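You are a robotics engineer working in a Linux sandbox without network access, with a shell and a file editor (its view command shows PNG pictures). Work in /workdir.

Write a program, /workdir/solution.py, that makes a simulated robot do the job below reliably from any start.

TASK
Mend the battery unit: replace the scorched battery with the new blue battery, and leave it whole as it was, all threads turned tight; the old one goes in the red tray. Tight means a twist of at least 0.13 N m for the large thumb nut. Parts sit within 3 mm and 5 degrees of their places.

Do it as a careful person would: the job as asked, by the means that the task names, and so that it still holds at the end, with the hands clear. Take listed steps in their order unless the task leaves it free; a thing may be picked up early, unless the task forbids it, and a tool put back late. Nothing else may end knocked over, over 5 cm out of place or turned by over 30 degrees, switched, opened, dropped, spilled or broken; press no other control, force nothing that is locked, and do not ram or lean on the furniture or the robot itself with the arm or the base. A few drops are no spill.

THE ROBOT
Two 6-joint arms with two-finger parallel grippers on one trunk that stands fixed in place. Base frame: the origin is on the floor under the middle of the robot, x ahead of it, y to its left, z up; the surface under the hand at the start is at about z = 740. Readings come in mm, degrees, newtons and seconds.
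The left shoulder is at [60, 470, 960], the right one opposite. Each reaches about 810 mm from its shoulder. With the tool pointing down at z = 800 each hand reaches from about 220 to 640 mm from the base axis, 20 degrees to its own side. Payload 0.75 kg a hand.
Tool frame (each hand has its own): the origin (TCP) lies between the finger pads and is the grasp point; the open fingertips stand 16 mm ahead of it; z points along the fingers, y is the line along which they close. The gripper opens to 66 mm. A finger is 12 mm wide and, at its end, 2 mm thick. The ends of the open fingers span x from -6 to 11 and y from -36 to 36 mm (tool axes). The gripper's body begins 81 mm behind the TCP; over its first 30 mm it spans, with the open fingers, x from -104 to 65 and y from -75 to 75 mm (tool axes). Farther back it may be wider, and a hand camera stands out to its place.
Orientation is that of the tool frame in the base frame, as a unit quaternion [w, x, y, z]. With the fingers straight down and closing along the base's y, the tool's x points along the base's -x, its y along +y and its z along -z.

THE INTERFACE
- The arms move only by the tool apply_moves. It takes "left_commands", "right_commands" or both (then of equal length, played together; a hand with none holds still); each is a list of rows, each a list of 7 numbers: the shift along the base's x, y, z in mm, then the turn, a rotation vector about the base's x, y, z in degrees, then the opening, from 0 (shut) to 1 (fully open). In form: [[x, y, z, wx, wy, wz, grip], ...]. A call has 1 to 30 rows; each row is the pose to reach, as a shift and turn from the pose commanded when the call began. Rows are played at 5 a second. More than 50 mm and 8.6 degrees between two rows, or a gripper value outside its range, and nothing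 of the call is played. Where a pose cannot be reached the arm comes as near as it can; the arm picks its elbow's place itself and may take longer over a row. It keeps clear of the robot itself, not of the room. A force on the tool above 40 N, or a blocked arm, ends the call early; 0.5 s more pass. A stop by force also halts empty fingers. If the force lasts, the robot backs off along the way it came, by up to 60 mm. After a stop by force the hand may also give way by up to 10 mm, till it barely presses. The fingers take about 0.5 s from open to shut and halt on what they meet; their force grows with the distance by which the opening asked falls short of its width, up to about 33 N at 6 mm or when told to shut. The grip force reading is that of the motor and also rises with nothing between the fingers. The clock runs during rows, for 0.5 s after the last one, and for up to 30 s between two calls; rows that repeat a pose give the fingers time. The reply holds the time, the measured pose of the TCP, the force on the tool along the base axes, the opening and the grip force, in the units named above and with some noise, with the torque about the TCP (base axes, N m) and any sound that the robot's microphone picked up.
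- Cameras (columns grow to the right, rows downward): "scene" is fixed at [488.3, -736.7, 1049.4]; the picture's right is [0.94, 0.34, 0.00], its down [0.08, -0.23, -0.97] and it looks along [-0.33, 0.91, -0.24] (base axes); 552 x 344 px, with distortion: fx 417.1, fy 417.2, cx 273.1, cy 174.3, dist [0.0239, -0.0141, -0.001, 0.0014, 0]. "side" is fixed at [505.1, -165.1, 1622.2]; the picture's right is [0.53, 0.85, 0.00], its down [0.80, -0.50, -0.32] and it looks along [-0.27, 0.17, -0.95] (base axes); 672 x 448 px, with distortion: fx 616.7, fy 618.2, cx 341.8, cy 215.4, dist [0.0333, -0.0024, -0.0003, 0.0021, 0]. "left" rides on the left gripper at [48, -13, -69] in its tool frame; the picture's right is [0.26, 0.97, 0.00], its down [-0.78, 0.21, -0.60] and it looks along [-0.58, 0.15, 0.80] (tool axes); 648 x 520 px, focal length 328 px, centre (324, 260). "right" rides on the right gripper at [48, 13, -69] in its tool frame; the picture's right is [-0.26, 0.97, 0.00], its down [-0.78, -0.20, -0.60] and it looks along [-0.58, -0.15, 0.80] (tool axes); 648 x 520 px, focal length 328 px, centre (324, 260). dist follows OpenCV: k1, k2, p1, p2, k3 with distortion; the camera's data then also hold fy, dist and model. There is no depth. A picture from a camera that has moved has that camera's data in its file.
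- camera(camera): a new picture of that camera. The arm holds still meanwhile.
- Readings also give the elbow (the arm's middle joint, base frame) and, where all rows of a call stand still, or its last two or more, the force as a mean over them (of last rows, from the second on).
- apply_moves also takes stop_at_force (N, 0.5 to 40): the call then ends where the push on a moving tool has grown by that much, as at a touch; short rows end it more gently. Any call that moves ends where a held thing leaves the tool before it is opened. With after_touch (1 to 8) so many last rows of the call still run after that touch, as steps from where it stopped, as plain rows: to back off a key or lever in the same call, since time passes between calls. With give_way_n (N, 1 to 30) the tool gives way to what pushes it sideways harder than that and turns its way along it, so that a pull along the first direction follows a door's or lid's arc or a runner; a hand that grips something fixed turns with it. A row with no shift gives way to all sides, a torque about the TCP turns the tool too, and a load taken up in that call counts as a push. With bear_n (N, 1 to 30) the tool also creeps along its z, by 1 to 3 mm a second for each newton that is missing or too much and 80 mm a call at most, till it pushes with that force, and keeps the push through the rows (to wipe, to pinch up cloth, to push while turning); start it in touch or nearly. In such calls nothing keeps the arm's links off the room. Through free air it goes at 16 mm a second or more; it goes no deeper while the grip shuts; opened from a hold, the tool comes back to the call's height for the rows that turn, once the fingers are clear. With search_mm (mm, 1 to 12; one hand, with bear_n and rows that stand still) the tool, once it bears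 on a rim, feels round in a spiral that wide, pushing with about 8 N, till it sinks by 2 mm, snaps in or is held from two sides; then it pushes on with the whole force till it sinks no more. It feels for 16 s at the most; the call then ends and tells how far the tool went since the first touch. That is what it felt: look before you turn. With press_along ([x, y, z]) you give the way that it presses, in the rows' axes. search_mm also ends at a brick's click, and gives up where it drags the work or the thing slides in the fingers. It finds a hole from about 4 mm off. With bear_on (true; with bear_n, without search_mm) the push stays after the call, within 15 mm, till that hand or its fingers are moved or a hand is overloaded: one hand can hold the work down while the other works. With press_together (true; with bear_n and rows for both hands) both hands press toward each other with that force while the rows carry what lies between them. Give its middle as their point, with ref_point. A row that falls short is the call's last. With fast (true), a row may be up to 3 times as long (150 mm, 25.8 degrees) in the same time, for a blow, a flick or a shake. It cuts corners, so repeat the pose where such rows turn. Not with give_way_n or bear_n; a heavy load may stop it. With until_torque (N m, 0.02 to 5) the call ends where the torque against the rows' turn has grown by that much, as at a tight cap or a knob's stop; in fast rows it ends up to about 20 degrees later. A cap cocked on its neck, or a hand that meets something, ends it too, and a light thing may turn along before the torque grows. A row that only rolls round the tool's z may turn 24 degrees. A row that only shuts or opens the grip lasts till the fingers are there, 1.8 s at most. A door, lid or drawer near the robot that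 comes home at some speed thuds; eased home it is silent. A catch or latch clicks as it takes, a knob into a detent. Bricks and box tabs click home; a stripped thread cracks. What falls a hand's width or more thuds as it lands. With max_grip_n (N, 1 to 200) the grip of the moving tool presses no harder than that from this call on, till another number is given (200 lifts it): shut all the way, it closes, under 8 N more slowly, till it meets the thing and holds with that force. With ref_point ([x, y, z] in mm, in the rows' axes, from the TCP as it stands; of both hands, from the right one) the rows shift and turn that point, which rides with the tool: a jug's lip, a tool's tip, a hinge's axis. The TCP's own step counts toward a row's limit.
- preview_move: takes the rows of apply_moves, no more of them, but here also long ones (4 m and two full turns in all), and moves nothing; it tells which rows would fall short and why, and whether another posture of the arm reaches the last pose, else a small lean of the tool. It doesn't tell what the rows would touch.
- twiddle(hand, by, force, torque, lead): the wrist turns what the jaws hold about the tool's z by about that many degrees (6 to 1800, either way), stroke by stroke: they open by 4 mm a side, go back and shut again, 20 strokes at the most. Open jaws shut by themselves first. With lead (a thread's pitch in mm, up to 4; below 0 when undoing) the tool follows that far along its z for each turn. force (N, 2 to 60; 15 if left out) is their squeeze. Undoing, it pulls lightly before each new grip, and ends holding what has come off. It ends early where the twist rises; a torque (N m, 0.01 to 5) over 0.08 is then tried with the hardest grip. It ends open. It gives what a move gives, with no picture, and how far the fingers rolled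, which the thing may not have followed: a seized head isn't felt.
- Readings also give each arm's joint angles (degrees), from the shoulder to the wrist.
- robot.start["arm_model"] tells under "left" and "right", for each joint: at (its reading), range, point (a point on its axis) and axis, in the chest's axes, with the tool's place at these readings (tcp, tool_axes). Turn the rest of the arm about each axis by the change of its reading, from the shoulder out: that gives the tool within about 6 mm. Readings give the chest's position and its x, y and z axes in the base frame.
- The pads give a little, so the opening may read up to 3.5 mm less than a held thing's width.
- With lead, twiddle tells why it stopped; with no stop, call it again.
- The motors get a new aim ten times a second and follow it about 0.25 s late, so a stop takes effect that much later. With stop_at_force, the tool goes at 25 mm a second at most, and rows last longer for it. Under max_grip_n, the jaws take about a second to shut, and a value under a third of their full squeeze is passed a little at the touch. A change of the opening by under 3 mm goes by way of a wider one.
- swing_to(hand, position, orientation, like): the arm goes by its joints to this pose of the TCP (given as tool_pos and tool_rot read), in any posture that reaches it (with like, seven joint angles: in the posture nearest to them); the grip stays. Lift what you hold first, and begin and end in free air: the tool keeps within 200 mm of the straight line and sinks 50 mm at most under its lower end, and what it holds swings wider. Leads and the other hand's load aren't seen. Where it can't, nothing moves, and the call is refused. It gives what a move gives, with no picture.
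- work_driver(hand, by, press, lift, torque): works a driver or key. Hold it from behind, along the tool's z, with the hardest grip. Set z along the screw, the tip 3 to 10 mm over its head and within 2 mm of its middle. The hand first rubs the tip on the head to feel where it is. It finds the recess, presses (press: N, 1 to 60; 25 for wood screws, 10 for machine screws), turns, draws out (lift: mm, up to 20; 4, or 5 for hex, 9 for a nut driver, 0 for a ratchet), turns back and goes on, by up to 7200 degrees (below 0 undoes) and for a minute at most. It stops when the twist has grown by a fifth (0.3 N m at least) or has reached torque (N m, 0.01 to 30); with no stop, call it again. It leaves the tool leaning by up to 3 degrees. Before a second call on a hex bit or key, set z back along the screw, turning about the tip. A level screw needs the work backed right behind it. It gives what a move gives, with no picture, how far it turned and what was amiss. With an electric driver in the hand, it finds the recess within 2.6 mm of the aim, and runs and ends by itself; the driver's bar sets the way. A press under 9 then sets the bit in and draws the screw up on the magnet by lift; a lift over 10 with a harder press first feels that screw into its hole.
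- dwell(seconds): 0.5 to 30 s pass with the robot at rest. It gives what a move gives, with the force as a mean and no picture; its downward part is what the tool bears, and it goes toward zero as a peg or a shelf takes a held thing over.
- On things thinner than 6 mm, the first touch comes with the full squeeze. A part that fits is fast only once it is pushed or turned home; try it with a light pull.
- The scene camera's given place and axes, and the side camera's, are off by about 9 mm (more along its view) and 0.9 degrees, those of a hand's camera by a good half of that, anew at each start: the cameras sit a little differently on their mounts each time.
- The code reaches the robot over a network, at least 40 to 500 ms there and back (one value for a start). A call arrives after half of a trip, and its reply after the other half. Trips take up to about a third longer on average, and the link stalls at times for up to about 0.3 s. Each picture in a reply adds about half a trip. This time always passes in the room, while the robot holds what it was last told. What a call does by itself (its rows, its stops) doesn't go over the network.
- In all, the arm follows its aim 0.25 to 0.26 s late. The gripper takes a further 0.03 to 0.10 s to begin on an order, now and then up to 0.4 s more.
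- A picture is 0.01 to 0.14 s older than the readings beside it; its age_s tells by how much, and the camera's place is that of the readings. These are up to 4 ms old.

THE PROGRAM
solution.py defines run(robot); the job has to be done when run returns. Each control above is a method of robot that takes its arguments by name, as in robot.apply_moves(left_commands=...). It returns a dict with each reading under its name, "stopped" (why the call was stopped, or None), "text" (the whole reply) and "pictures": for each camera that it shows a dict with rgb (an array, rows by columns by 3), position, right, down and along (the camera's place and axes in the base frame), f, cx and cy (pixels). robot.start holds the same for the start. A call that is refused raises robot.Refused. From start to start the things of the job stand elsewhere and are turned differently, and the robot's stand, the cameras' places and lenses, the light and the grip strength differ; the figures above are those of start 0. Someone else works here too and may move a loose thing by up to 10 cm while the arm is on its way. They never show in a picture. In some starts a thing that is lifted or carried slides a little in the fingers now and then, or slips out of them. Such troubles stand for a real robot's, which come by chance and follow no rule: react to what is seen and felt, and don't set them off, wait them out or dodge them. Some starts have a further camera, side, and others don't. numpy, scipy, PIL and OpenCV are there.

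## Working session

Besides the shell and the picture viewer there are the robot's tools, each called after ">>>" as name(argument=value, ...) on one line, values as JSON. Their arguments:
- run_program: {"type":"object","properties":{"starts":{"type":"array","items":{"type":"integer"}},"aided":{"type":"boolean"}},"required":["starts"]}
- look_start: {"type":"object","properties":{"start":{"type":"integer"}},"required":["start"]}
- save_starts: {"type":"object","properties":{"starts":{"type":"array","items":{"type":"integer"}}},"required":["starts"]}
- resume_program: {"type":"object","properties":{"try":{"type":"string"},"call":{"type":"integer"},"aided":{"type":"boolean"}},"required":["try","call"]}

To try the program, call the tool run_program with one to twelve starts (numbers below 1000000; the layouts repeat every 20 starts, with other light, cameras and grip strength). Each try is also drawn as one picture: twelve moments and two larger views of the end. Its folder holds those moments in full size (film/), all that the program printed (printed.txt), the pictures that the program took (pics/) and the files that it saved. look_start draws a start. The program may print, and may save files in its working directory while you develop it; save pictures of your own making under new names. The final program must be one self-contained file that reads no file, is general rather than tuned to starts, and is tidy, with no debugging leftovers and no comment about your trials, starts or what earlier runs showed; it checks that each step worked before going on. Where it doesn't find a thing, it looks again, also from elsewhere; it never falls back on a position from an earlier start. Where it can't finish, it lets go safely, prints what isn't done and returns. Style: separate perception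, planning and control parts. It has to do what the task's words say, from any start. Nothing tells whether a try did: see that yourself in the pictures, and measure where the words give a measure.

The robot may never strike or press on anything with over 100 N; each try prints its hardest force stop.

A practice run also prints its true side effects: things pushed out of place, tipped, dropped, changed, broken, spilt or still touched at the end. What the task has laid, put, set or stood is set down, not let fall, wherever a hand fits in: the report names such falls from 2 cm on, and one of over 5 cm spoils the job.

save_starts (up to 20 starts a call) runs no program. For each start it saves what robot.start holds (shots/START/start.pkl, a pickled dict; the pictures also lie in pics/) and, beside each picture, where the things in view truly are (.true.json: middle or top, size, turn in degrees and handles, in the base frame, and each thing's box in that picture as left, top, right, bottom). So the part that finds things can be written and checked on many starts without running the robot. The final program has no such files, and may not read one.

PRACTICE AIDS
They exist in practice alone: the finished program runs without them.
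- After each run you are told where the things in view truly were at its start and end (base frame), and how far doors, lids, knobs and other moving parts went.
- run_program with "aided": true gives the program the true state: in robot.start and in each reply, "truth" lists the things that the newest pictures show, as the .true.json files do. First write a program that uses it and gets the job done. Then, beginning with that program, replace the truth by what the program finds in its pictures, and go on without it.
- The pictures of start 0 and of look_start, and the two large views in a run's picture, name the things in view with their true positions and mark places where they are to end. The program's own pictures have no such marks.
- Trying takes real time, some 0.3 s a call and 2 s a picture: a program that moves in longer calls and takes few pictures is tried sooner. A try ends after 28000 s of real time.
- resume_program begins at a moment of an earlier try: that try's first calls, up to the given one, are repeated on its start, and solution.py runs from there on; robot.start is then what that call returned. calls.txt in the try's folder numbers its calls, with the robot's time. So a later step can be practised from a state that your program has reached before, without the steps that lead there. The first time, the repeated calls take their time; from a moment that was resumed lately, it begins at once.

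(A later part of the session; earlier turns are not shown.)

```bash
cd /workdir; cat src/h_plan.py src/k_arm.py
```

```text
# ======================================================================================
# Planning: which hand takes a part how, and where it sets it down
# ======================================================================================

Grip = namedtuple("Grip", "width opening poses")    # poses: of the tool, in the part's frame
Goals = namedtuple("Goals", "poses costs")          # poses that a part may end in
Move = namedtuple("Move", "cost arm grasp goal")


def turned(p, yaws):
    return np.array([p @ level_pose(0, 0, 0, yaw) for yaw in yaws])


class Planner:
    """Costs are in mm of detour that would be worth making to avoid something."""

    RELAY, STRETCHED, BLOCKED = 250.0, 500.0, 2000.0
    CLEARANCE = 9.0

    def __init__(self, scene, bench, arms):
        self.scene, self.bench, self.arms = scene, bench, arms

    def grip(self, part):
        """A battery is taken near one end, where the finger passes the stud."""
        if part is self.scene.nut:
            return Grip(22.4, 44.0, [hand_pose((0, 0, 13), yaw) for yaw in range(0, 360, 45)])
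        if part is self.scene.bar:
            return Grip(27.4, 42.0, [hand_pose((0, 0, 12.5), yaw) @ pose((-3, 0, 0)) for yaw in (-90, 90)])
        height, opening = (TIP_Z, 46.0) if part.mounted else (13.0, 49.0)
        return Grip(36.3, opening, [hand_pose((0, 0, height), yaw) @ pose((-19, 0, 0)) for yaw in (0, 180)])

    def _fingertips(self, part):
        y = self.grip(part).opening / 2 + TIP_THICKNESS
        return np.array([(x, side * y, TIP_Z) for x in TIP_X for side in (-1, 1)])

    def _cost(self, arm, part, tools):
        """How ill each of these tool poses suits the arm when it works on the part."""
        def placed(points):
            return np.einsum("nij,pj->npi", tools[:, :3, :3], points) + tools[:, None, :3, 3]

        spare, roll = arm.spare_reach(tools), np.abs(arm.roll_at(tools))
        corners, tips = placed(HAND_CORNERS), placed(self._fingertips(part))
        on_platform = ((corners[..., 0] < PLATFORM_FRONT + 15) & (corners[..., 2] < PLATFORM_TOP + 15)).any(1)
        blocked = (BENCH + self.scene.tops(tips, 2.0, skip=part) > tips[..., 2] + 5).any(1)
        cost = (2 * np.maximum(50 - spare, 0) + self.STRETCHED * (spare < 20) + self.BLOCKED * (blocked | (spare < 2))
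                + 0.5 * np.maximum(roll - 120, 0) + 20 * self.bench.cluttered(corners).sum(1))
        return np.where((spare < -15) | (roll > 163) | on_platform, np.inf, cost)

    def seat(self, part):
        poses = turned(self.scene.seat(part), range(0, 360, 90 if part is self.scene.nut else 180))
        return Goals(poses, np.zeros(len(poses)))

    def tray(self):
        """In the middle of the tray, and lengthwise if the arm can."""
        yaws = np.arange(0, 360, 15)
        middle = self.scene.tray.pose @ pose((0, 0, TRAY_WALL - TRAY_HALF[2] + BATTERY_HALF[2]))
        return Goals(turned(middle, yaws), 0.5 * np.abs(wrap(yaws, 180)))

    def _footprints(self, part, poses):
        """Points under the part, and under the fingers that open beside it, for each pose."""
        body = plan_grid((0, 0), part.half, part.half[:2].min() - 0.01, 0.0).reshape(-1, 3)
        ends = part.half * [(x, y, 0) for x in (-1, 1) for y in (-1, 1)]
        points = np.concatenate([body, ends] + [carry(grasp, self._fingertips(part)) for grasp in self.grip(part).poses[:4]])
        return np.einsum("nij,pj->npi", poses[:, :3, :3], points) + poses[:, None, :3, 3]

    def room(self, part, poses):
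        return self.bench.room(self._footprints(part, poses), skip=part).min(1)

    def parking(self, part, onward):
        """Free places on the bench from which some hand can take the part on to its goals."""
        scene = self.scene
        places = plan_grid(scene.case.pose[:2, 3], (220, 340), 10.0, BENCH + part.half[2]).reshape(-1, 3)
        places = places[self.bench.room(places, skip=part) > part.half[:2].min() + 8]
        yaws = yaw_of(part.pose) + np.arange(0, 360, 90 if part is scene.nut else 30)
        poses = np.tile(turned(np.eye(4), yaws), (len(places), 1, 1))
        poses[:, :3, 3] = np.repeat(places, len(yaws), 0)
        room = self.room(part, poses)
        poses, room = poses[room > 8], room[room > 8]
        costs = 0.4 * np.linalg.norm(poses[:, :2, 3] - scene.case.pose[:2, 3], axis=1) + 4 * np.maximum(26 - room, 0)
        if part in (scene.nut, scene.bar):    # leave free what both hands reach
            tools = np.tile(hand_pose((0, 0, 0)), (*self._footprints(part, poses).shape[:2], 1, 1))
            tools[..., :3, 3] = self._footprints(part, poses)
            costs += 120 * np.all([arm.spare_reach(tools) > 20 for arm in self.arms], 0).mean(1)
        costs += np.min([self._cost(arm, part, poses @ grasp)
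                         + (self._cost(arm, part, onward.poses @ grasp) + onward.costs).min()
                         for arm in self.arms for grasp in self.grip(part).poses[::len(self.grip(part).poses) // 2]], 0)
        return Goals(poses[np.isfinite(costs)], costs[np.isfinite(costs)])

    def choose(self, part, goals):
        """The best way to bring the part to one of the goals; its cost is infinite if there is none."""
        if part.holder:
            ways = [(part.holder, inverse(part.in_hand), 0.0)]
        else:
            ways = [(arm, grasp, self._cost(arm, part, (part.pose @ grasp)[None])[0])
                    for arm in self.arms for grasp in self.grip(part).poses]
        best = Move(np.inf, None, None, None)
        for arm, grasp, first in ways:
            if first < best.cost and len(goals.poses):
                tools = goals.poses @ grasp
                rolling = np.abs(arm.roll_at(tools) - arm.roll_at(part.pose @ grasp))
                costs = first + goals.costs + self._cost(arm, part, tools) + 0.15 * rolling
                if costs.min() < best.cost:
                    best = Move(costs.min(), arm, grasp, goals.poses[costs.argmin()])
        return best

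    def next_move(self, part, goals):
        """The first move toward the goals, and whether it only hands the part on by way of the bench."""
        direct = self.choose(part, goals)
        if direct.cost > self.RELAY:
            relay = self.choose(part, self.parking(part, goals))
            if relay.cost + self.RELAY < direct.cost:
                return relay, True
        return direct, False

    def route(self, part, goal):
        """Tool poses that carry the held part to above the goal, no higher than need be."""
        start, radius = part.pose, length(part.half[:2])
        places = np.linspace(start[:2, 3], goal[:2, 3], int(length(goal[:2, 3] - start[:2, 3]) / 22) + 2)
        tops = np.maximum(self.scene.tops(places, radius + 22, skip=part), 2 * TRAY_HALF[2])
        tops = np.where(self.bench.cluttered(places) > 0.2, np.maximum(tops, STUD_TOP), tops)
        if abs(wrap(yaw_of(goal) - yaw_of(start))) > 30:
            tops[0] = max(tops[0], STUD_TOP)
        heights = BENCH + tops + self.CLEARANCE + part.half[2]
        poses = [raised(start, heights[0] - start[2, 3])]
        poses += [pose((*place, z), goal[:3, :3]) for place, z in zip(places, heights)]
        return [p @ inverse(part.in_hand) for p in poses]

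    def viewpoints(self, arm, wide):
        """High places on the arm's own side; from each the camera sees a strip across the bench."""
        side = np.sign(arm.kinematics.shoulder[1])
        places = ((260, 340), (380, 340), (500, 300)) if wide else ((230, 140), (330, 140), (430, 140))
        return [arm.within_reach(hand_pose((x, side * y, BENCH + 350)), 30) for x, y in places]

    def resting_place(self, arm):
        return 300.0, 330.0 * np.sign(arm.kinematics.shoulder[1]), BENCH + 260


# ======================================================================================
# Control: the arms
# ======================================================================================

class Kinematics:
    """The six moving joints of one arm."""

    def __init__(self, start, side):
        model = start["arm_model"][side]
        chest = pose(start["chest position"], np.array(start["chest axes"], float).T)
        self.moving = [i for i, (low, high) in enumerate(model["range"]) if high > low]
        self.home = np.array(model["at"], float)[self.moving]
        self.limits = np.array(model["range"], float)[self.moving]
        self.points = carry(chest, np.array(model["point"])[self.moving])
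        self.axes = unit(np.array(model["axis"])[self.moving] @ chest[:3, :3].T)
        self.tool = chest @ pose(model["tcp"], Rotation.from_matrix(np.array(model["tool_axes"]).T).as_matrix())
        self.shoulder = self.points[1]
        self.span = length(self.points[2] - self.points[1]) + length(self.points[4] - self.points[2])
        self.hand_length = length(self.tool[:3, 3] - self.points[4])

    def forward(self, joints):
        """The tool's pose, and its motion per degree of each joint."""
        link, axes, points = np.eye(4), [], []
        for axis, point, angle in zip(self.axes, self.points, joints - self.home):
            axes.append(link[:3, :3] @ axis)
            points.append(carry(link, point))
            rotation = turn(axis * angle)
            link = link @ pose(point - rotation @ point, rotation)
        tool = link @ self.tool
        axes = np.array(axes)
        return tool, np.r_[np.radians(np.cross(axes, tool[:3, 3] - points)).T, axes.T]

    def solve(self, tool, joints):
        """Joint angles near the given ones for the tool's pose, or as near it as they get."""
        scale = np.array([1, 1, 1, 3, 3, 3.0])
        for _ in range(40):
            reached, jacobian = self.forward(joints)
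            a = jacobian * scale[:, None]
            step = np.linalg.solve(a.T @ a + 0.02 * np.eye(6), a.T @ (motion(reached, tool) * scale))
            joints = joints + step * min(1.0, 15 / max(np.abs(step).max(), 1e-9))
            joints[2] = max(joints[2], 8.0)
            if np.abs(step).max() < 0.005:
                break
        return joints


class Rig:
    """The link to the robot; keeps the newest readings."""

    def __init__(self, robot):
        self.robot, self.readings = robot, robot.start

    def call(self, control, **arguments):
        reply = getattr(self.robot, control)(**arguments)
        if "left_tool_pos" in reply:
            self.readings = reply
        return reply


class Arm:
    """One arm.  Each joint sags and trails its aim by its friction, so the aim is led by that much."""

    TRAIL = np.array([0.11, 0.88, 0.22, 0.09, 0.09, 0.05])
    SAG = np.array([0.0, -1.5, -0.45, 0.0, 0.0, 0.0])
    SCATTER = np.array([0.08, 0.12, 0.14, 0.08, 0.1, 0.1])
    MOUNTS = {"left": pose((47.7, -12.5, -67.9), turn((-31.2, -23.95, 72.45))),
              "right": pose((47.7, 12.5, -70.3), turn((-25.75, -33.35, 100.82)))}

    def __init__(self, rig, side):
        self.rig, self.side = rig, side
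        self.kinematics = Kinematics(rig.robot.start, side)
        self.mount = self.MOUNTS[side]    # the camera in the tool frame
        self.error = np.zeros(6)          # true pose minus reading, as last seen
        self.sag = self.SAG.copy()
        self.lead = -np.sign(self.SAG) * self.TRAIL
        self.aim = self.joints + self.sag + self.lead
        self.grip = 1.0

    def reading(self, name):
        return self.rig.readings[f"{self.side}_{name}"]

    @property
    def joints(self):
        return np.array(self.reading("joint angles"), float)[self.kinematics.moving]

    @property
    def gap(self):
        return float(self.reading("finger_gap"))

    @property
    def read_pose(self):
        return pose(self.reading("tool_pos"), self.kinematics.forward(self.joints)[0][:3, :3])

    @property
    def tool(self):
        return moved(self.read_pose, self.error)

    @property
    def roll_sense(self):
        """+1 where the last joint turns the tool anticlockwise, seen from above."""
        return np.sign(self.kinematics.forward(self.joints)[1][5, 5])

    @property
    def roll_angle(self):
        return self.roll_sense * self.joints[5]

    @property
    def roll_trail(self):
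        """How far the last joint's aim lies ahead of it, anticlockwise."""
        return self.roll_sense * (self.aim - self.joints)[5]

    def _stretch(self, tools):
        """From the shoulder to the wrist, for any number of tool poses."""
        k = self.kinematics
        return tools[..., :3, 3] - self.error[:3] - k.hand_length * tools[..., :3, 2] - k.shoulder

    def spare_reach(self, tools):
        """How much farther the arm could stretch."""
        return self.kinematics.span - np.linalg.norm(self._stretch(tools), axis=-1)

    def roll_at(self, tools):
        """About the roll_angle that goes with tool poses that point down."""
        stretch = self._stretch(tools)
        facing = np.arctan2(-tools[..., 1, 0], -tools[..., 0, 0])
        return wrap(np.degrees(facing - np.arctan2(stretch[..., 1], stretch[..., 0])))

    def within_reach(self, tool, spare=12.0):
        """The pose, drawn level toward the shoulder as far as need be."""
        stretch = self._stretch(tool)
        excess = length(stretch[:2]) - np.sqrt((self.kinematics.span - spare) ** 2 - stretch[2] ** 2)
        return pose((*(-max(excess, 0.0) * unit(stretch[:2])), 0.0)) @ tool

    def _play(self, aims, **options):
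        """Send joint aims as rows; returns why a call was stopped, or None."""
        slack = self.aim - self.joints - self.lead
        for first in range(0, len(aims), 30):
            origin, part = self.kinematics.forward(self.aim)[0], aims[first:first + 30]
            rows = [[*motion(origin, self.kinematics.forward(aim)[0]).tolist(), self.grip] for aim in part]
            stopped = self.rig.call("apply_moves", **{f"{self.side}_commands": rows}, **options)["stopped"]
            self.aim = part[-1]
            if stopped:
                self.aim, self.lead = self.joints + self.sag, np.zeros(6)
                return stopped
        self.lead = np.clip(self.aim - self.joints - slack, -self.TRAIL, self.TRAIL)
        return None

    def _led(self, path):
        """Aims that make the joints follow the path, and each joint's lead at its end."""
        aims, lead, before = [], self.lead, self.joints
        for joints in path:
            change = joints - before
            going = np.abs(change) > 0.06
            lead = np.where(going, np.sign(change) * self.TRAIL, lead)
            before = np.where(going, joints, before)
            aims.append(before + self.sag + lead)
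        return aims, lead

    def posture(self, target):
        """Joint angles with which the tool truly has the target pose."""
        k, start = self.kinematics, self.joints
        joints = k.solve(moved(k.forward(start)[0], motion(self.tool, target)), start)
        joints[5] = wrap(joints[5])
        return joints

    def _path(self, targets, stride):
        """Joint angles along straight lines through the targets, slowing down at the end."""
        k, start, path = self.kinematics, self.joints, []
        for target in targets:
            end = self.posture(target)
            first, last = k.forward(start)[0][:3, 3], k.forward(end)[0][:3, 3]
            count = int(max(length(last - first) / stride, np.abs(end - start)[3:].max() / 6)) + 1
            finish = (0.5, 0.15, 0.0) if target is targets[-1] else (0.0,)
            for share in np.r_[np.arange(1, count), count - np.array(finish)] / count:
                between = start + share * (end - start)
                path.append(k.solve(pose(first + share * (last - first), k.forward(between)[0][:3, :3]), between))
            start = end
        return path

    def swing(self, position):
        """Go to a pose in free air by the robot's own means, which makes the commanded pose known."""
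        self.rig.call("swing_to", hand=self.side, position=list(map(float, position)),
                      orientation=[0.0, 0.0, 1.0, 0.0], like=self.reading("joint angles"))
        self.aim = self.kinematics.solve(hand_pose(position), self.joints)
        self.lead = np.clip(self.aim - self.joints - self.sag, -self.TRAIL, self.TRAIL)

    def travel(self, *targets, stride=25.0, wait=3, touching=False):
        """Move in straight lines; returns why the move was stopped, or None."""
        start = self.joints
        aims, lead = self._led(self._path(targets, stride))
        stopped = self._play(aims + aims[-1:] * wait)
        if not stopped:
            went = np.abs(self.joints - start) > 0.4
            self.lead = np.where(went, lead, self.lead)
            if wait >= 3 and not touching:
                self.sag += 0.25 * went * np.clip(self.aim - self.joints - self.lead - self.sag, -1, 1)
        return stopped

    def _trim(self, miss, tolerance):
        """The change of those joints that are worth moving for this miss."""
        jacobian = self.kinematics.forward(self.joints)[1] / tolerance[:, None]
        miss, best, change = miss / tolerance, np.inf, np.zeros(6)
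        for bits in range(1, 64):
            choice = np.flatnonzero([bits >> j & 1 for j in range(6)])
            columns = jacobian[:, choice]
            step = np.linalg.solve(columns.T @ columns + 0.5 * np.eye(len(choice)), columns.T @ miss)
            cost = (np.sum((miss - columns @ step) ** 2) + 0.5 * step @ step
                    + np.sum((columns * self.SCATTER[choice]) ** 2))
            if cost < best:
                best, change = cost, np.zeros(6)
                change[choice] = step
        return change

    def settle(self, target, tolerance, tries=8):
        """Close in on the target in steps that fall a little short."""
        tolerance = np.array(tolerance, float)
        for _ in range(tries):
            miss = motion(self.tool, target)
            if np.abs(miss / tolerance).max() < 1:
                return True
            start, change = self.joints, self._trim(miss, tolerance)
            way = np.sign(change)
            pulling = way * np.maximum(self.lead * way, 0.8 * self.TRAIL) + 0.7 * change
            resting = np.clip(self.lead, -0.7 * self.TRAIL, 0.7 * self.TRAIL)
            self._play([self.aim - self.lead + np.where(way != 0, pulling, resting)] * 5)
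            self.lead = np.where((self.joints - start) * way > 0.15, way * self.TRAIL, self.lead)
        return np.abs(motion(self.tool, target) / tolerance).max() < 1

    def set_grip(self, opening, **options):
        self.grip = float(np.clip(opening, 0.0, 1.0))
        return self._play([self.aim], **options)

    def roll(self, angle, stride=22.0, wait=1, **options):
        """Turn the last joint alone, anticlockwise seen from above."""
        count = int(abs(angle) / stride) + 1
        step = np.eye(6)[5] * self.roll_sense * angle / count
        return self._play([self.aim + step * min(n + 1, count) for n in range(count + wait)], **options)

    def _bearing(self, shift):
        """The aim with which the tool would rest this far from where it is held now."""
        k = self.kinematics
        return k.solve(pose(shift) @ k.forward(self.joints)[0], self.joints) + self.sag

    def bear(self, depth):
        """Let the arm go slack but for a downward push; it gives about a newton per mm."""
        return self._play([self._bearing((0, 0, -depth))] * 3)

    def pull(self, height):
        """Pull straight up with the big joints alone, so that a thing that stays isn't dragged aside."""
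        lifting = self.kinematics.forward(self.joints)[1][2] * (0, 1, 1, 0, 0, 0)
        change = height * lifting / (lifting @ lifting) + np.sign(lifting) * self.TRAIL
        return self._play([self.joints + self.sag + share * change for share in (0.5, 0.75, 1, 1, 1)])

    def stir(self, radius, depth, twist=0.0, rounds=2):
        """Bear down while the aim circles ever wider and twists, so that what sits on a rim slides in."""
        shares = np.arange(1, 8 * rounds + 1) / (8 * rounds)
        angles = 2 * np.pi * rounds * shares
        spiral = np.c_[radius * np.cos(angles), radius * np.sin(angles), twist * np.sin(1.5 * angles)]
        spiral = np.r_[spiral * (0.4 + 0.6 * shares)[:, None], np.zeros((3, 3))]
        return self._play([self._bearing((x, y, -depth)) + roll * np.eye(6)[5] for x, y, roll in spiral])
```

```bash
cd /workdir; cat src/l_skills.py
```

```text
# ======================================================================================
# Control: looking, picking up, setting down and fitting in
# ======================================================================================

class Trouble(Exception):
    """A step did not work out."""


class Hands:
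    """What the two hands can do.  One works at a time while the other rests out of its way."""

    SAFE_HEIGHT = BENCH + 135

    def __init__(self, rig, arms, scene, bench, planner):
        self.rig, self.arms, self.scene, self.bench, self.planner = rig, arms, scene, bench, planner
        self.resting, self.calibrated = set(), set()
        self.surveyed = False

    # ---- moving

    def check_hold(self, arm):
        part = self.scene.held(arm)
        if part and arm.gap < self.planner.grip(part).width - 11:
            part.lose()
            raise Trouble(f"the {part.name} has slipped out of the fingers")

    def press(self, arm, *targets, stride=2.0, wait=3, touching=True):
        """A slow move that may end in touch; returns why it was stopped, or None."""
        stopped = arm.travel(*targets, stride=stride, wait=wait, touching=touching)
        if stopped:
            note('stopped', stopped[:150], arm.gap)  #dbg
            arm.set_grip(arm.grip)
        self.check_hold(arm)
        return stopped

    def move(self, arm, *targets, stride=25.0, wait=3):
        """A move through free air."""
        stopped = self.press(arm, *targets, stride=stride, wait=wait, touching=False)
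        if stopped:
            raise Trouble(f"the {arm.side} arm was stopped ({stopped})")

    def _rise(self, arm):
        """The poses by which the hand gets straight up to the safe height."""
        tool = arm.tool
        if tool[2, 3] > self.SAFE_HEIGHT - 10:
            return []
        clear = raised(tool, max(BENCH + 85 - tool[2, 3], 0))
        return [clear, arm.within_reach(raised(tool, self.SAFE_HEIGHT - tool[2, 3]))]

    def rest(self, arm):
        if arm not in self.resting:
            place = self.planner.resting_place(arm)
            if self._rise(arm):
                self.move(arm, *self._rise(arm), hand_pose(place), wait=0)
            arm.swing(place)
            self.resting.add(arm)

    def use(self, arm):
        for other in self.arms:
            if other is not arm:
                self.rest(other)
        self.resting.discard(arm)

    def approach(self, arm, target):
        """Bring the empty hand over the top of everything to a pose above the work."""
        self.use(arm)
        over = arm.within_reach(raised(target, max(self.SAFE_HEIGHT - target[2, 3], 0)))
        self.move(arm, *self._rise(arm), over, arm.within_reach(target, 5))

    def open(self, arm, gap):
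        arm.set_grip(gap / FULL_GAP)

    # ---- looking

    def picture(self, arm):
        return Sight(View(self.rig.call("camera", camera=arm.side)["pictures"][arm.side]), arm)

    def look(self, arm, part):
        """A picture in which the part is found; whatever the hand holds is followed as well."""
        scene, sight = self.scene, self.picture(arm)
        note('look', arm.side, part.name, 'call', len(self.rig.robot.log) - 1)  #dbg
        self.check_hold(arm)
        if scene.held(arm):
            scene.track_held(sight)
        if part is not scene.case:
            scene.track(sight, scene.case)
        if not part.holder and not scene.find(sight, part):
            if part is scene.case:
                self.surveyed = False
            else:
                part.lose()
            raise Trouble(f"the {part.name} isn't where it was")
        return sight

    def _calibrate(self, arm, sights):
        mount, fit = max((calibrate_mount(sight.view, arm.mount, arm.gap) for sight in sights),
                         key=lambda result: result[1].support)
        note('mount', arm.side, round(fit.support, 2), offset(arm.mount, mount))  #dbg
        if fit.support > 0.5:
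            arm.mount = mount
            self.calibrated.add(arm)

    def survey(self):
        """Look over the bench from high up, find every part that isn't known, and map the free places."""
        scene, sights, self.surveyed = self.scene, [], False
        for wide in (False, True):
            for arm in self.arms:
                self.rest(arm)
                self.use(arm)
                self.open(arm, FULL_GAP)
                own = []
                for viewpoint in self.planner.viewpoints(arm, wide):
                    self.move(arm, viewpoint, stride=35)
                    own.append(self.picture(arm))
                if arm not in self.calibrated:
                    self._calibrate(arm, own)
                anchored = [sight for sight in own if scene.find(sight, scene.case)]
                for sight in own:
                    if sight not in anchored:
                        sight.error = arm.error
                sights += own
                self.surveyed |= bool(anchored)
            if self.surveyed:
                self.bench.draw(sights)
                if all([part.known or scene.locate(sights, part) for part in scene.parts]):
                    return self.bench.mark_clutter()
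        missing = [part for part in scene.parts if not part.known] or [scene.case]
        raise Trouble(f"the {missing[0].name} is nowhere to be seen")

    def seek(self, arm, part):
        """Look for a part around the place where it was last; tells whether it was found."""
        for height, yaw in ((130, 0), (130, 180), (210, 0)):
            tool = hand_pose(part.pose[:3, 3] * (1, 1, 0) + (0, 0, BENCH + height), yaw) @ pose((-15, 0, 0))
            if abs(arm.roll_at(tool)) < 160:
                self.approach(arm, tool)
                sight = self.picture(arm)
                self.scene.find(sight, self.scene.case)
                if self.scene.locate([sight], part):
                    return True
        return False

    # ---- picking up and setting down

    def aim_at(self, arm, part, grasp, heights):
        """Come down toward a grasp, looking at each height."""
        scene = self.scene
        for height in heights:
            self.move(arm, arm.within_reach(raised(part.pose @ grasp, height), 5), stride=12)
            self.look(arm, scene.case if part.mounted else part)

    def close_on(self, arm, part, grasp):
        """Go the last way down, and shut the fingers on the part."""
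        target = part.pose @ grasp
        self.press(arm, target, stride=5)
        arm.settle(target, (1, 1, 1.5, 1.2, 1.2, 3 if part is self.scene.nut else 1), 4)
        note('at', part.name, motion(target, arm.tool))  #dbg
        if part is self.scene.old and part.mounted:    # only its upper half stands out of the pocket
            arm.bear(3)
        arm.set_grip(0, max_grip_n=200)
        if abs(arm.gap - self.planner.grip(part).width) > 4.5:
            raise Trouble(f"the fingers have missed the {part.name}")

    def pick(self, arm, part, grasp):
        scene, planned = self.scene, part.pose
        arm.grip = self.planner.grip(part).opening / FULL_GAP
        self.approach(arm, raised(planned @ grasp, 55))
        self.look(arm, scene.case if part.mounted else part)
        change = offset(planned, part.pose)
        if length(change[:2]) > 25 or abs(change[5]) > 15:
            raise Trouble(f"the {part.name} has been moved")
        self.aim_at(arm, part, grasp, (20,))
        self.close_on(arm, part, grasp)
        part.attach(arm)
        self.lift(arm)

    def lift(self, arm):
        """Draw the held part straight up, clear of what it sat in, and see how it is held."""
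        part = self.scene.held(arm)
        self.press(arm, raised(arm.tool, 15), stride=3)
        self.move(arm, self.planner.route(part, part.pose)[0], stride=6)
        self.look(arm, part)
        note('in hand', part.in_hand[:3, 3], part.in_hand[:2, 2] * 57.3, arm.gap)  #dbg

    def carry_to(self, arm, goal):
        self.move(arm, *self.planner.route(self.scene.held(arm), goal))

    def let_go(self, arm):
        self.open(arm, arm.gap + 12)
        self.move(arm, raised(arm.tool, 35), stride=8)

    def set_down(self, arm, goal):
        """Lower the held part until it stands, and let go."""
        part = self.scene.held(arm)
        target = goal @ inverse(part.in_hand)
        self.move(arm, raised(target, 10), stride=8)
        self.press(arm, raised(target, -5), stride=3)
        height = part.pose[2, 3] - goal[2, 3]
        note('down', part.name, height)  #dbg
        if height > 7:
            raise Trouble(f"something is in the way of the {part.name}")
        part.put(level_pose(*part.pose[:2, 3], goal[2, 3], yaw_of(part.pose)))
        self.let_go(arm)
        self.look(arm, part)

    def park(self, arm, onward):
        """Set the held part down on a free place of the bench."""
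        part = self.scene.held(arm)
        for _ in range(4):
            move = self.planner.choose(part, self.planner.parking(part, onward))
            if move.goal is None:
                break
            note('park', part.name, move.goal[:3, 3] - self.scene.case.pose[:3, 3], yaw_of(move.goal), move.cost)  #dbg
            self.carry_to(arm, move.goal)
            self.bench.recheck(self.look(arm, part))
            if self.planner.room(part, move.goal[None])[0] > 4:
                return self.set_down(arm, move.goal)
        raise Trouble(f"there is no free place for the {part.name}")

    def lay_in_tray(self, arm):
        part = self.scene.held(arm)
        for _ in range(4):
            move = self.planner.choose(part, self.planner.tray())
            if move.goal is None:
                break
            self.carry_to(arm, move.goal)
            before = self.scene.tray.pose
            self.look(arm, self.scene.tray)
            change = self.scene.tray.pose[:3, 3] - before[:3, 3]
            if length(change) < 15:
                return self.set_down(arm, pose(change) @ move.goal)
        raise Trouble("cannot get over the tray")

    # ---- fitting in

    def over_seat(self, part, yaw, height):
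        """The tool's pose with which the held part stands so high over its seat."""
        return self.scene.seat(part) @ level_pose(0, 0, height, yaw) @ inverse(part.in_hand)

    def _height(self, part):
        return self.scene.off_seat(part, part.pose)[0][2]

    def line_up(self, arm, yaw, entry):
        """Hold the part just above the height at which it would first touch, and right over its seat."""
        part, scene = self.scene.held(arm), self.scene
        self.carry_to(arm, scene.seat(part) @ level_pose(0, 0, 0, yaw))
        before = scene.case.pose
        self.look(arm, scene.case)
        if length(scene.case.pose[:2, 3] - before[:2, 3]) > 15:
            raise Trouble("the unit has been moved")
        if not part.sits_well:
            raise Trouble(f"the {part.name} hangs askew in the fingers")
        spin = 5.0 if part is scene.nut else 0.35
        self.move(arm, self.over_seat(part, yaw, entry + 6), stride=5)
        for _ in range(3):
            arm.settle(self.over_seat(part, yaw, entry + 5), (0.5, 0.5, 2.5, 0.8, 0.8, spin), 4)
            self.look(arm, scene.case)
            miss = motion(arm.tool, self.over_seat(part, yaw, entry + 5))
            note('line up', miss)  #dbg
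            if length(miss[:2]) < 1.5 and abs(miss[5]) < 3 * spin:
                break
        arm.settle(self.over_seat(part, yaw, entry + 4), (0.4, 0.4, 2.5, 0.8, 0.8, spin), 4)
        self.check_hold(arm)

    def _pass(self, arm, yaw, entry):
        """Lower the part past a rim at this height, wiggling it if it catches; tells whether it passed."""
        part = self.scene.held(arm)
        self.press(arm, self.over_seat(part, yaw, entry - 6))
        for radius in (2.0, 3.5, None):
            note('pass', entry, self.scene.off_seat(part, part.pose))  #dbg
            if self._height(part) < entry - 2.5:
                return True
            if radius:
                arm.stir(radius, 6, twist=radius)
                self.check_hold(arm)
        return False

    def fit_in(self, arm, goal):
        """Put the held battery into its pocket, or the bar onto the stud and the pins."""
        part, scene = self.scene.held(arm), self.scene
        yaw = 180.0 * round(yaw_of(inverse(scene.seat(part)) @ goal) / 180)
        foot = scene.seat(part)[2, 3] - part.half[2] - BENCH
        entries = [top - foot for top in ((STUD_TOP, PIN_TOP) if part is scene.bar else (DECK,))]
        for _ in range(3):
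            self.line_up(arm, yaw, entries[0])
            if all(self._pass(arm, yaw, entry) for entry in entries):
                tips_below = TIP_Z - part.in_hand[2, 3]
                home = 0.0 if part is scene.bar else max(tips_below, 0.0)    # the fingertips meet the deck first
                self.press(arm, self.over_seat(part, yaw, home - 4), stride=3)
                note('home', home, scene.off_seat(part, part.pose))  #dbg
                part.put(scene.seat(part), mounted=True)
                self.let_go(arm)
                return self.confirm_seated(arm, part)
            self.press(arm, raised(arm.tool, entries[0] + 8 - self._height(part)), stride=3)
        raise Trouble(f"the {part.name} doesn't go into its place")

    def confirm_seated(self, arm, part):
        scene = self.scene
        seen = scene.fit(self.look(arm, scene.case), part, part.pose, *scene.HELD)
        note('seated', seen is not None and scene.off_seat(part, seen))  #dbg
        if seen is None or not scene.seated(part, seen):
            part.lose()
            raise Trouble(f"the {part.name} isn't seated")
```

```bash
cd /workdir; cat src/m_thread.py src/n_job.py tests/debug.py tools/dev.py tools/at.py tools/sh.sh tools/build.py tools/ed.py tools/drift.py
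```

```text
class NutTurner:
    """Turns the thumb nut in strokes of the wrist's last joint, with a look before each new grip."""

    SWEEP = 165.0                  # the joint goes this far to either side
    FREE = THREAD_LENGTH - 0.5     # height above its seat at which the nut rests loose on the stud
    STIFFNESS = 0.17               # N m for each degree by which it trails its aim
    FRICTION = 0.07                # N m that the joint itself takes
    SNUG, FAIR, TIGHT = 0.07, 0.17, 0.25

    def __init__(self, hands):
        self.hands, self.scene, self.nut = hands, hands.scene, hands.scene.nut

    def _arm(self):
        return max(self.hands.arms, key=lambda arm: arm.spare_reach(hand_pose(self.nut.pose[:3, 3])))

    def _tool(self, arm, roll, height):
        """The tool so high over the nut's middle, with the last joint at this angle."""
        place = self.nut.pose[:3, 3] + (0, 0, height)
        return hand_pose(place, roll - arm.roll_at(hand_pose(place)))

    def _come_over(self, arm, roll):
        arm.grip = self.hands.planner.grip(self.nut).opening / FULL_GAP
        self.hands.approach(arm, self._tool(arm, 0.9 * roll, 65))
        self.hands.look(arm, self.scene.case)
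        self.hands.move(arm, self._tool(arm, 0.9 * roll, 28), stride=12)
        arm.roll(roll - arm.roll_angle)

    def _upright(self, arm, height):
        return hand_pose(self.nut.pose[:3, 3] + (0, 0, height), yaw_of(arm.tool) + 180)

    def _rise(self, arm):
        """How high the nut stands above its seat."""
        rise = self.scene.measure_nut(self.hands.look(arm, self.scene.case))
        note('rise', rise)  #dbg
        if rise is None:
            self.nut.lose()
            self.nut.mounted = False
            raise Trouble("the thumb nut isn't on the stud")
        return rise

    def _grip(self, arm, height):
        """Take hold of the nut and bear on it lightly; returns how the last joint trails in free air."""
        target = self._upright(arm, height)
        self.hands.press(arm, target, stride=5)
        arm.settle(target, (1.2, 1, 2, 1.2, 1.2, 5), 4)
        note('grip', motion(target, arm.tool)[:3])  #dbg
        slack = arm.roll_trail
        arm.set_grip(0, max_grip_n=200)
        if abs(arm.gap - self.hands.planner.grip(self.nut).width) > 4.5:
            raise Trouble("the fingers have missed the thumb nut")
        arm.bear(2)
        return slack

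    def _draw_back(self, arm, roll):
        """Let go, and turn the hand back above the nut."""
        self.hands.open(arm, self.hands.planner.grip(self.nut).opening)
        self.hands.move(arm, self._upright(arm, 26), stride=8, wait=1)
        arm.roll(roll - arm.roll_angle)

    def _comes_off(self, arm):
        """Pull lightly on the gripped nut; tells whether it leaves the unit."""
        before = arm.tool[2, 3]
        arm.pull(7.0)
        note('pull', arm.tool[2, 3] - before)  #dbg
        if arm.tool[2, 3] - before > 3:
            self.scene.track(self.hands.picture(arm), self.scene.case)
            note('pull seen', arm.tool[2, 3] - before)  #dbg
            if arm.tool[2, 3] - before > 3:
                return True
        arm.bear(1)
        return False

    def unscrew(self):
        """Ends with the nut in the hand."""
        arm = self._arm()
        self._come_over(arm, -self.SWEEP)
        undone = self._rise(arm)
        for _ in range(14):
            self._grip(arm, 13)
            start = arm.roll_angle
            arm.roll(self.SWEEP - start)
            undone += THREAD_PITCH * (arm.roll_angle - start) / 360
            over = arm.tool[2, 3] - self.scene.seat(self.nut)[2, 3] - self.FREE
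            if undone > THREAD_LENGTH - 0.1 and self._comes_off(arm):
                self.nut.put(level_pose(*arm.tool[:2, 3], arm.tool[2, 3] - over))
                self.nut.attach(arm)
                return self.hands.lift(arm)
            self._draw_back(arm, -self.SWEEP)
            undone = max(undone, self._rise(arm) - 0.3)
        raise Trouble("the thumb nut doesn't come off")

    def start(self, arm):
        """Set the held nut on the stud and give it its first turn."""
        hands, nut = self.hands, self.nut
        entry = STUD_TOP + BENCH - (self.scene.seat(nut)[2, 3] - NUT_HALF_HEIGHT)
        for _ in range(3):
            tool = self.scene.seat(nut) @ inverse(nut.in_hand)
            yaw = self.SWEEP - 8 - arm.roll_at(tool)
            hands.line_up(arm, yaw, entry)
            hands.press(arm, hands.over_seat(nut, yaw, self.FREE - 3.5))
            arm.stir(1.5, 4, rounds=1)
            note('on stud', self.scene.off_seat(nut, nut.pose)[0])  #dbg
            arm.roll(-self.SWEEP - arm.roll_angle)
            hands.check_hold(arm)
            if not self._comes_off(arm):
                nut.put(raised(self.scene.seat(nut), self.FREE - THREAD_PITCH), mounted=True)
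                return self._draw_back(arm, self.SWEEP)
            hands.lift(arm)
        raise Trouble("the thumb nut doesn't take the thread")

    def _feel_home(self, arm, slack):
        """Turn on in short steps to the end of the stroke; returns the twist once the nut is tight.
        The twist shows in how far the last joint trails.  Fingers that slip over the flutes for
        long at a fair twist can give no more."""
        last, best, slipping = 0.0, 0.0, 0.0
        while arm.roll_angle > -self.SWEEP:
            step = 6.0 if last > self.SNUG or best > self.FAIR else 15.0
            if arm.roll(-step, wait=1):
                raise Trouble("the wrist was stopped while it turned the thumb nut")
            now = self.STIFFNESS * (slack - arm.roll_trail) - self.FRICTION
            note('twist %.0f %.2f' % (arm.roll_angle, now), arm.reading('ft_torque')[2], arm.gap) if now > 0.06 or last > 0.06 else 0  #dbg
            last, best = now, max(best, (now + last) / 2)
            slipping += step * (best > self.FAIR)
            if best > self.TIGHT or now > 1.5 * self.TIGHT or slipping > 60:
                arm.roll(now / self.STIFFNESS)
                return max(best, now)
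        return None

    def tighten(self):
        """Run the nut down and turn it tight; returns the twist."""
        arm = self._arm()
        if length(arm.tool[:3, 3] - self.nut.pose[:3, 3]) > 40 or arm.roll_angle < self.SWEEP - 10:
            self._come_over(arm, self.SWEEP)
        for _ in range(16):
            rise = self._rise(arm)
            slack = self._grip(arm, 13 if rise > 1.5 else 14.5)
            if rise > 1.5:
                arm.roll(-self.SWEEP - arm.roll_angle)
            else:
                twist = self._feel_home(arm, slack)
                if twist:
                    self._draw_back(arm, arm.roll_angle)
                    if self._rise(arm) < 1.2:
                        return twist
            self._draw_back(arm, self.SWEEP)
        raise Trouble("the thumb nut doesn't come tight")


# ======================================================================================
# The job
# ======================================================================================

class Job:
    """The steps.  Each starts from wherever the parts are, so it can be taken up again after a mishap."""

    ATTEMPTS = 6

    def __init__(self, robot):
        rig = Rig(robot)
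        self.troubles = (Trouble, robot.Refused)
        self.arms = [Arm(rig, side) for side in ("left", "right")]
        self.scene = Scene()
        bench = BenchMap(self.scene)
        self.planner = Planner(self.scene, bench, self.arms)
        self.hands = Hands(rig, self.arms, self.scene, bench, self.planner)
        self.turner = NutTurner(self.hands)
        self.steps = [("look over the bench", self.find_again),
                      ("take off the thumb nut", self.take_off_nut),
                      ("take off the clamp bar", lambda: self.set_aside(self.scene.bar)),
                      ("lay the scorched battery in the tray", self.discard_old),
                      ("put in the new battery", lambda: self.mount(self.scene.new)),
                      ("put on the clamp bar", lambda: self.mount(self.scene.bar)),
                      ("put on the thumb nut", self.put_on_nut),
                      ("turn the thumb nut tight", self.tighten)]

    def fetch(self, part, goals):
        """Get the part into a hand that reaches one of the goals, handing it on by the bench if need be."""
        for _ in range(3):
            move, relayed = self.planner.next_move(part, goals)
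            if move.arm is None:
                break
            note('fetch', part.name, move.arm.side, relayed, round(move.cost), 'roll', move.arm.roll_at(part.pose @ move.grasp).round())  #dbg
            if not part.holder:
                self.hands.pick(move.arm, part, move.grasp)
            if not relayed:
                return move
            self.hands.park(move.arm, goals)
        raise Trouble(f"no hand can bring the {part.name} to its place")

    def set_aside(self, part):
        if part.mounted or part.perched:
            move = self.planner.choose(part, self.planner.parking(part, self.planner.seat(part)))
            if move.arm is None:
                raise Trouble(f"no hand can set the {part.name} aside")
            self.hands.pick(move.arm, part, move.grasp)
        if part.holder:
            self.hands.park(part.holder, self.planner.seat(part))

    def take_off_nut(self):
        if self.scene.nut.mounted:
            self.turner.unscrew()
        self.set_aside(self.scene.nut)

    def discard_old(self):
        old = self.scene.old
        if not self.scene.in_tray(old):
            self.hands.lay_in_tray(self.fetch(old, self.planner.tray()).arm)
        if not self.scene.in_tray(old):
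            raise Trouble("the scorched battery isn't in the tray")

    def mount(self, part):
        if not part.mounted:
            move = self.fetch(part, self.planner.seat(part))
            self.hands.fit_in(move.arm, move.goal)

    def put_on_nut(self):
        nut = self.scene.nut
        if not nut.mounted:
            self.turner.start(self.fetch(nut, self.planner.seat(nut)).arm)

    def tighten(self):
        self.put_on_nut()
        print(f"The thumb nut is tight at about {self.turner.tighten():.2f} N m.")

    def free_hands(self):
        """Set down what is held, and let go of whatever else is between the fingers."""
        for arm in self.arms:
            part = self.scene.held(arm)
            if part:
                self.hands.lift(arm)
                self.hands.park(arm, self.planner.tray() if part is self.scene.old else self.planner.seat(part))
            elif arm.grip == 0:
                self.hands.open(arm, max(arm.gap + 12, 42))

    def find_again(self):
        hands = self.hands
        for part in self.scene.parts:
            if hands.surveyed and not part.known and part.pose is not None:
                hands.seek(max(self.arms, key=lambda arm: arm.spare_reach(hand_pose(part.pose[:3, 3]))), part)
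        if not (hands.surveyed and all(part.known for part in self.scene.parts)):
            hands.survey()

    def attempt(self, name, step):
        for attempt in range(self.ATTEMPTS):
            try:
                note('==', name, attempt, 'call', len(self.hands.rig.robot.log) - 1, 't', self.hands.rig.readings['time_s']); snapshot(self)  #dbg
                if attempt:
                    self.free_hands()
                    self.find_again()
                step()
                return True
            except self.troubles as trouble:
                print(f"Trying to {name}: {trouble}.")
        return False

    def finish(self):
        try:
            self.free_hands()
            for arm in self.arms:
                self.hands.rest(arm)
        except self.troubles as trouble:
            print(f"Could not draw the hands back: {trouble}.")

    def do(self):
        left = [name for name, _ in self.steps]
        for name, step in self.steps:
            if not self.attempt(name, step):
                break
            left.remove(name)
        self.finish()
        print("Not done: " + "; ".join(left) + "." if left else "The battery unit is mended.")


def run(robot):
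    Job(robot).do()
import pickle,builtins
NOTES=[]
def _fmt(a):
    if isinstance(a,(float,np.floating)): return '%.2f'%a
    if isinstance(a,tuple): return '('+' '.join(map(_fmt,a))+')'
    return str(a)
def note(*a): NOTES.append(' '.join(map(_fmt,a)))
def print(*a): note('!!',*a); builtins.print(*a)
_PK=('rest','known','mounted','perched','in_hand','sits_well'); _AK=('mount','error','sag','lead','aim','grip')
def snapshot(job):
    r=job.hands.rig.robot; h=job.hands
    S=dict(start={k:v for k,v in getattr(job,'first',r.start).items() if k!='pictures'},arms=[{k:getattr(a,k) for k in _AK} for a in job.arms],
        parts=[({k:getattr(p,k) for k in _PK},p.holder and p.holder.side) for p in job.scene.parts],bare=h.bench.bare,clutter=h.bench.clutter,
        resting=[a.side for a in h.resting],calibrated=[a.side for a in h.calibrated],surveyed=h.surveyed)
    pickle.dump(S,open('snap_%d.pkl'%(len(r.log)-1),'wb'))
def restore(robot,f):
    S=pickle.load(open(f,'rb')); now=robot.start; robot.start=S['start']; job=Job(robot); job.first=S['start']; h=job.hands; h.rig.readings=now
    A={a.side:a for a in job.arms}
    for a,d in zip(job.arms,S['arms']): a.__dict__.update(d)
    for p,(d,s) in zip(job.scene.parts,S['parts']): p.__dict__.update(d); p.holder=A.get(s)
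    h.bench.bare,h.bench.clutter,h.surveyed=S['bare'],S['clutter'],S['surveyed']; h.resting={A[s] for s in S['resting']}; h.calibrated={A[s] for s in S['calibrated']}
    return job
import sys,glob,json,pickle,os
sys.path.insert(0,'/workdir/tools')
import numpy as np, cv2
np.set_printoptions(precision=2,suppress=True,linewidth=220)
from mont import mont
def load_src(g):
    for f in sorted(glob.glob('/workdir/src/*.py')): exec(compile(open(f).read(),f,'exec'),g)
def load_run(run):
    """list of (call number, camera name, picture dict, latest readings, truth)"""
    L=pickle.load(open(run+'/log.pkl','rb'))
    F=[f for f in sorted(glob.glob(run+'/pics/*.png'),key=lambda f:int(os.path.basename(f).split('_')[0])) if not os.path.basename(f).startswith('000_')]
    out=[];last=L[0][2];k=0
    for i,(n,kw,r) in enumerate(L):
        if 'left_tool_pos' in r: last=r
        if i and r.get('pictures'):
            for c,p in r['pictures'].items():
                p=dict(p); assert F[k].endswith(c+'.png'),(F[k],c); p['rgb']=cv2.imread(F[k])[...,::-1]; p['file']=F[k]; k+=1
                out.append((i,c,p,last,r.get('truth')))
    return L,out
class FakeRobot:
    class Refused(Exception): pass
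    def __init__(s,start): s.start=start; s.log=[0]
def replay(g,run):
    """job, and sights of all pictures of a run (arm error zero, mounts from the last snapshot)"""
    L,P=load_run(run); job=g['Job'](FakeRobot(L[0][2])); A={a.side:a for a in job.arms}
    F=sorted(glob.glob(run+'/snap_*.pkl'),key=lambda f:int(f.split('_')[-1][:-4]))
    if F:
        for a,d in zip(job.arms,pickle.load(open(F[-1],'rb'))['arms']): a.mount=d['mount']
    S={}
    for i,c,p,last,t in P:
        job.hands.rig.readings=last; S[i]=g['Sight'](g['View'](p),A[c]); S[i].file=p['file']; S[i].truth=t
    return job,S,L
def overlay(g,job,sight,parts,im=None):
    im=cv2.imread(sight.file) if im is None else im
    for part in parts:
        o=job.scene._outline(sight,job.scene._placed(part,part.pose))
        for x,y in sight.view.project(g['carry'](g['inverse'](sight.camera),o.points)):
            if 0<=x<2000 and 0<=y<2000: cv2.circle(im,(int(x*16),int(y*16)),12,(0,255,0),-1,cv2.LINE_AA,4)
    return im
"""at.py run call...: pictures of these calls with the fit of a part (from the truth) drawn in"""
from dev import *
L,P=load_run('runs/'+sys.argv[1]); F={i:p['file'] for i,c,p,l,t in P}
ims=[]
for a in sys.argv[2:]:
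    im=cv2.imread(F[int(a)]); cv2.putText(im,a,(5,510),0,0.8,(0,255,0),2); ims.append(im)
mont(ims,'view/a.jpg',3 if len(ims)>4 or len(ims)==3 else 2,.65 if len(ims)>2 else 1)
#!/bin/bash
# sh.sh run [pattern]: short notes
grep -v "^    fit\|^look\|candidate\|^grip\|^mount\|nut z" /workdir/runs/$1/notes.txt | cut -c1-170 | awk '{ if ($1=="rise"||$1=="twist") {printf "%s;", $0; n=1} else {if(n)print ""; n=0; print} }' | sed 's/;rise/;/g; s/;twist/;/g'
"""build.py [test file]: solution.py = src + debug helpers (+ test);  build.py final: src alone, without #dbg"""
import sys,glob,re
s=''.join(open(f).read() for f in sorted(glob.glob('/workdir/src/*.py')))
if sys.argv[1:]==['final']:
    s=''.join(l for l in s.splitlines(True) if '#dbg' not in l)
else:
    s+='\n\n'+open('/workdir/tests/debug.py').read()
    if sys.argv[1:]: s+='\n\n'+open(sys.argv[1]).read()
    s+='''

_run=run
def run(robot):
    import sys; sys.path.insert(0,'/workdir/tools')
    from rec import Rec
    np.set_printoptions(precision=2,suppress=True,linewidth=200)
    r=Rec(robot)
    try: _run(r)
    finally: r.save(); open('notes.txt','w').write('\\n'.join(NOTES)+'\\n')
'''
open('/workdir/solution.py','w').write(s)
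def sub(f,a,b):
    f='/workdir/src/'+f if '/' not in f else f
    s=open(f).read(); assert s.count(a)==1,(f,a,s.count(a)); open(f,'w').write(s.replace(a,b))
def between(f,a,b,new):
    f='/workdir/src/'+f if '/' not in f else f
    s=open(f).read(); assert s.count(a)==1,(f,a,s.count(a)); i=s.index(a); j=s.index(b,i) if b else len(s); open(f,'w').write(s[:i]+new+s[j:])
from dev import *
L=pickle.load(open(sys.argv[1]+'/log.pkl','rb')); prev=None
for i,(n,k,r) in enumerate(L):
    t=[t for t in r.get('truth') or [] if t['name']=='battery unit case' and 'centre' in t]
    if t and n=='camera':
        c=np.r_[t[0]['centre'][:2],t[0]['yaw']]
        if prev is not None and np.abs(c-prev).max()>0.7: print(i,c-prev,end=' ')
        prev=c
print()
```

```bash
cd /workdir; tools/sh.sh 022_start4 | head -120
```

```text
== look over the bench 0 call 0 t 0.00
== take off the thumb nut 0 call 17 t 24.10
rise 0.15; 0.90; 1.69; 2.24; 2.64; 3.85; 4.53;
pull 7.00
pull seen 6.63
in hand [ 0.84 -0.13 10.93] [ 0.93 -0.06] 21.40
park thumb nut [-110.  -40.    6.] -90.02 634.73
down thumb nut -0.51
== take off the clamp bar 0 call 90 t 163.90
at clamp bar [-0.13 -0.01  0.53 -0.14  0.22 -0.28]
in hand [ 2.52 -0.05 13.  ] [-0.17 -0.12] 27.20
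park clamp bar [-100. -160.    5.] 4.03 662.54
down clamp bar -0.13
== lay the scorched battery in the tray 0 call 106 t 193.00
fetch scorched battery right False 25 roll 142.00
at scorched battery [-0.44 -0.71  0.67 -0.26  0.21  0.01]
in hand [19.29 -0.2  17.03] [-0.32  0.22] 36.00
down scorched battery 0.33
!! Trying to lay the scorched battery in the tray: the scorched battery isn't where it was.
== lay the scorched battery in the tray 1 call 123 t 225.80
== put in the new battery 0 call 126 t 235.30
fetch new battery left True 76 roll -113.00
at new battery [ 0.72 -0.13  1.28 -0.25 -0.09 -0.05]
in hand [18.87 -0.1  14.4 ] [-0.17  0.34] 36.00
park new battery [-110.    30.     9.5] 9.08 78.94
down new battery 2.26
fetch new battery right False 15 roll 129.00
at new battery [-0.37  0.16 -0.5   0.11 -0.04  0.07]
in hand [19.3   0.04 12.48] [-0.12 -0.22] 36.00
line up [ 1.16 -0.53  0.78 -0.42 -0.15 -0.01]
pass 9.60 ([-0.08  0.19  4.53] 0.34 0.09)
home 3.82 ([0.4  0.5  4.46] 0.14 0.08)
seated ([ 0.12  0.06 -0.1 ] 0.44 -0.35)
== put on the clamp bar 0 call 176 t 330.70
fetch clamp bar right False 585 roll 53.00
at clamp bar [-0.32  0.02  0.77  0.02  0.1   0.02]
in hand [ 3.05 -0.09 12.9 ] [0.11 0.05] 27.20
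!! Trying to put on the clamp bar: the case isn't where it was.
== put on the clamp bar 1 call 187 t 352.30
in hand [ 3.05 -0.09 12.82] [ 0.05 -0.56] 27.20
park clamp bar [-100. -160.    5.] 5.15 158.66
down clamp bar -0.06
fetch clamp bar right False 585 roll 51.00
at clamp bar [ 0.89 -0.33  0.96 -0.24 -0.08 -0.14]
in hand [ 2.91 -0.06 12.73] [ 0.15 -0.05] 27.20
!! Trying to put on the clamp bar: the case isn't where it was.
== put on the clamp bar 2 call 225 t 418.20
in hand [ 3.   -0.01 12.44] [ 0.02 -0.58] 27.20
park clamp bar [-120.   60.    5.] 4.85 792.25
down clamp bar -0.71
fetch clamp bar right False 617 roll 33.00
at clamp bar [-0.21 -0.69  0.27 -0.32 -0.06  0.5 ]
in hand [ 3.06 -0.17 12.31] [ 0.01 -0.37] 27.20
line up [ 2.17  1.52  6.55  1.04 -0.41 -0.26]
line up [ 0.32 -0.07  0.17  0.71  0.24 -0.2 ]
pass 17.00 ([-0.47  1.15 16.25] 0.45 0.12)
pass 17.00 ([ 1.65  1.37 15.64] 0.76 0.34)
pass 17.00 ([ 3.89  2.73 15.82] 1.52 0.46)
line up [-0.65  0.01 -0.32  0.02  0.13 -0.18]
pass 17.00 ([ 0.84  0.69 16.31] 0.37 -0.21)
pass 17.00 ([ 3.13  2.11 16.39] 0.88 -0.01)
pass 17.00 ([ 5.97  2.86 16.98] 1.90 0.22)
line up [ 0.42 -0.19 -0.51  0.67 -0.19 -0.02]
pass 17.00 ([ 0.96  1.6  17.4 ] 0.48 -0.06)
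pass 17.00 ([ 3.59  2.9  17.49] 1.12 0.15)
pass 17.00 ([ 5.67  4.25 17.88] 1.61 0.44)
!! Trying to put on the clamp bar: the clamp bar doesn't go into its place.
== put on the clamp bar 3 call 307 t 570.00
in hand [ 3.97 -0.01 11.62] [-1.92 -2.15] 27.20
park clamp bar [-100. -170.    5.] 4.39 666.83
down clamp bar 2.14
fetch clamp bar right False 596 roll 53.00
at clamp bar [ 0.47  0.21 -0.2  -0.34 -0.1   0.17]
in hand [ 3.08 -0.14 11.89] [ 0.42 -0.37] 27.20
!! Trying to put on the clamp bar: the case isn't where it was.
== put on the clamp bar 4 call 329 t 610.40
in hand [ 3.23 -0.01 11.49] [-2.39 -0.52] 27.20
park clamp bar [-100. -170.    5.] 5.69 2701.48
down clamp bar 0.48
!! Trying to put on the clamp bar: no hand can bring the clamp bar to its place.
== put on the clamp bar 5 call 356 t 656.10
!! Trying to put on the clamp bar: no hand can bring the clamp bar to its place.
!! Not done: put on the clamp bar; put on the thumb nut; turn the thumb nut tight.
```

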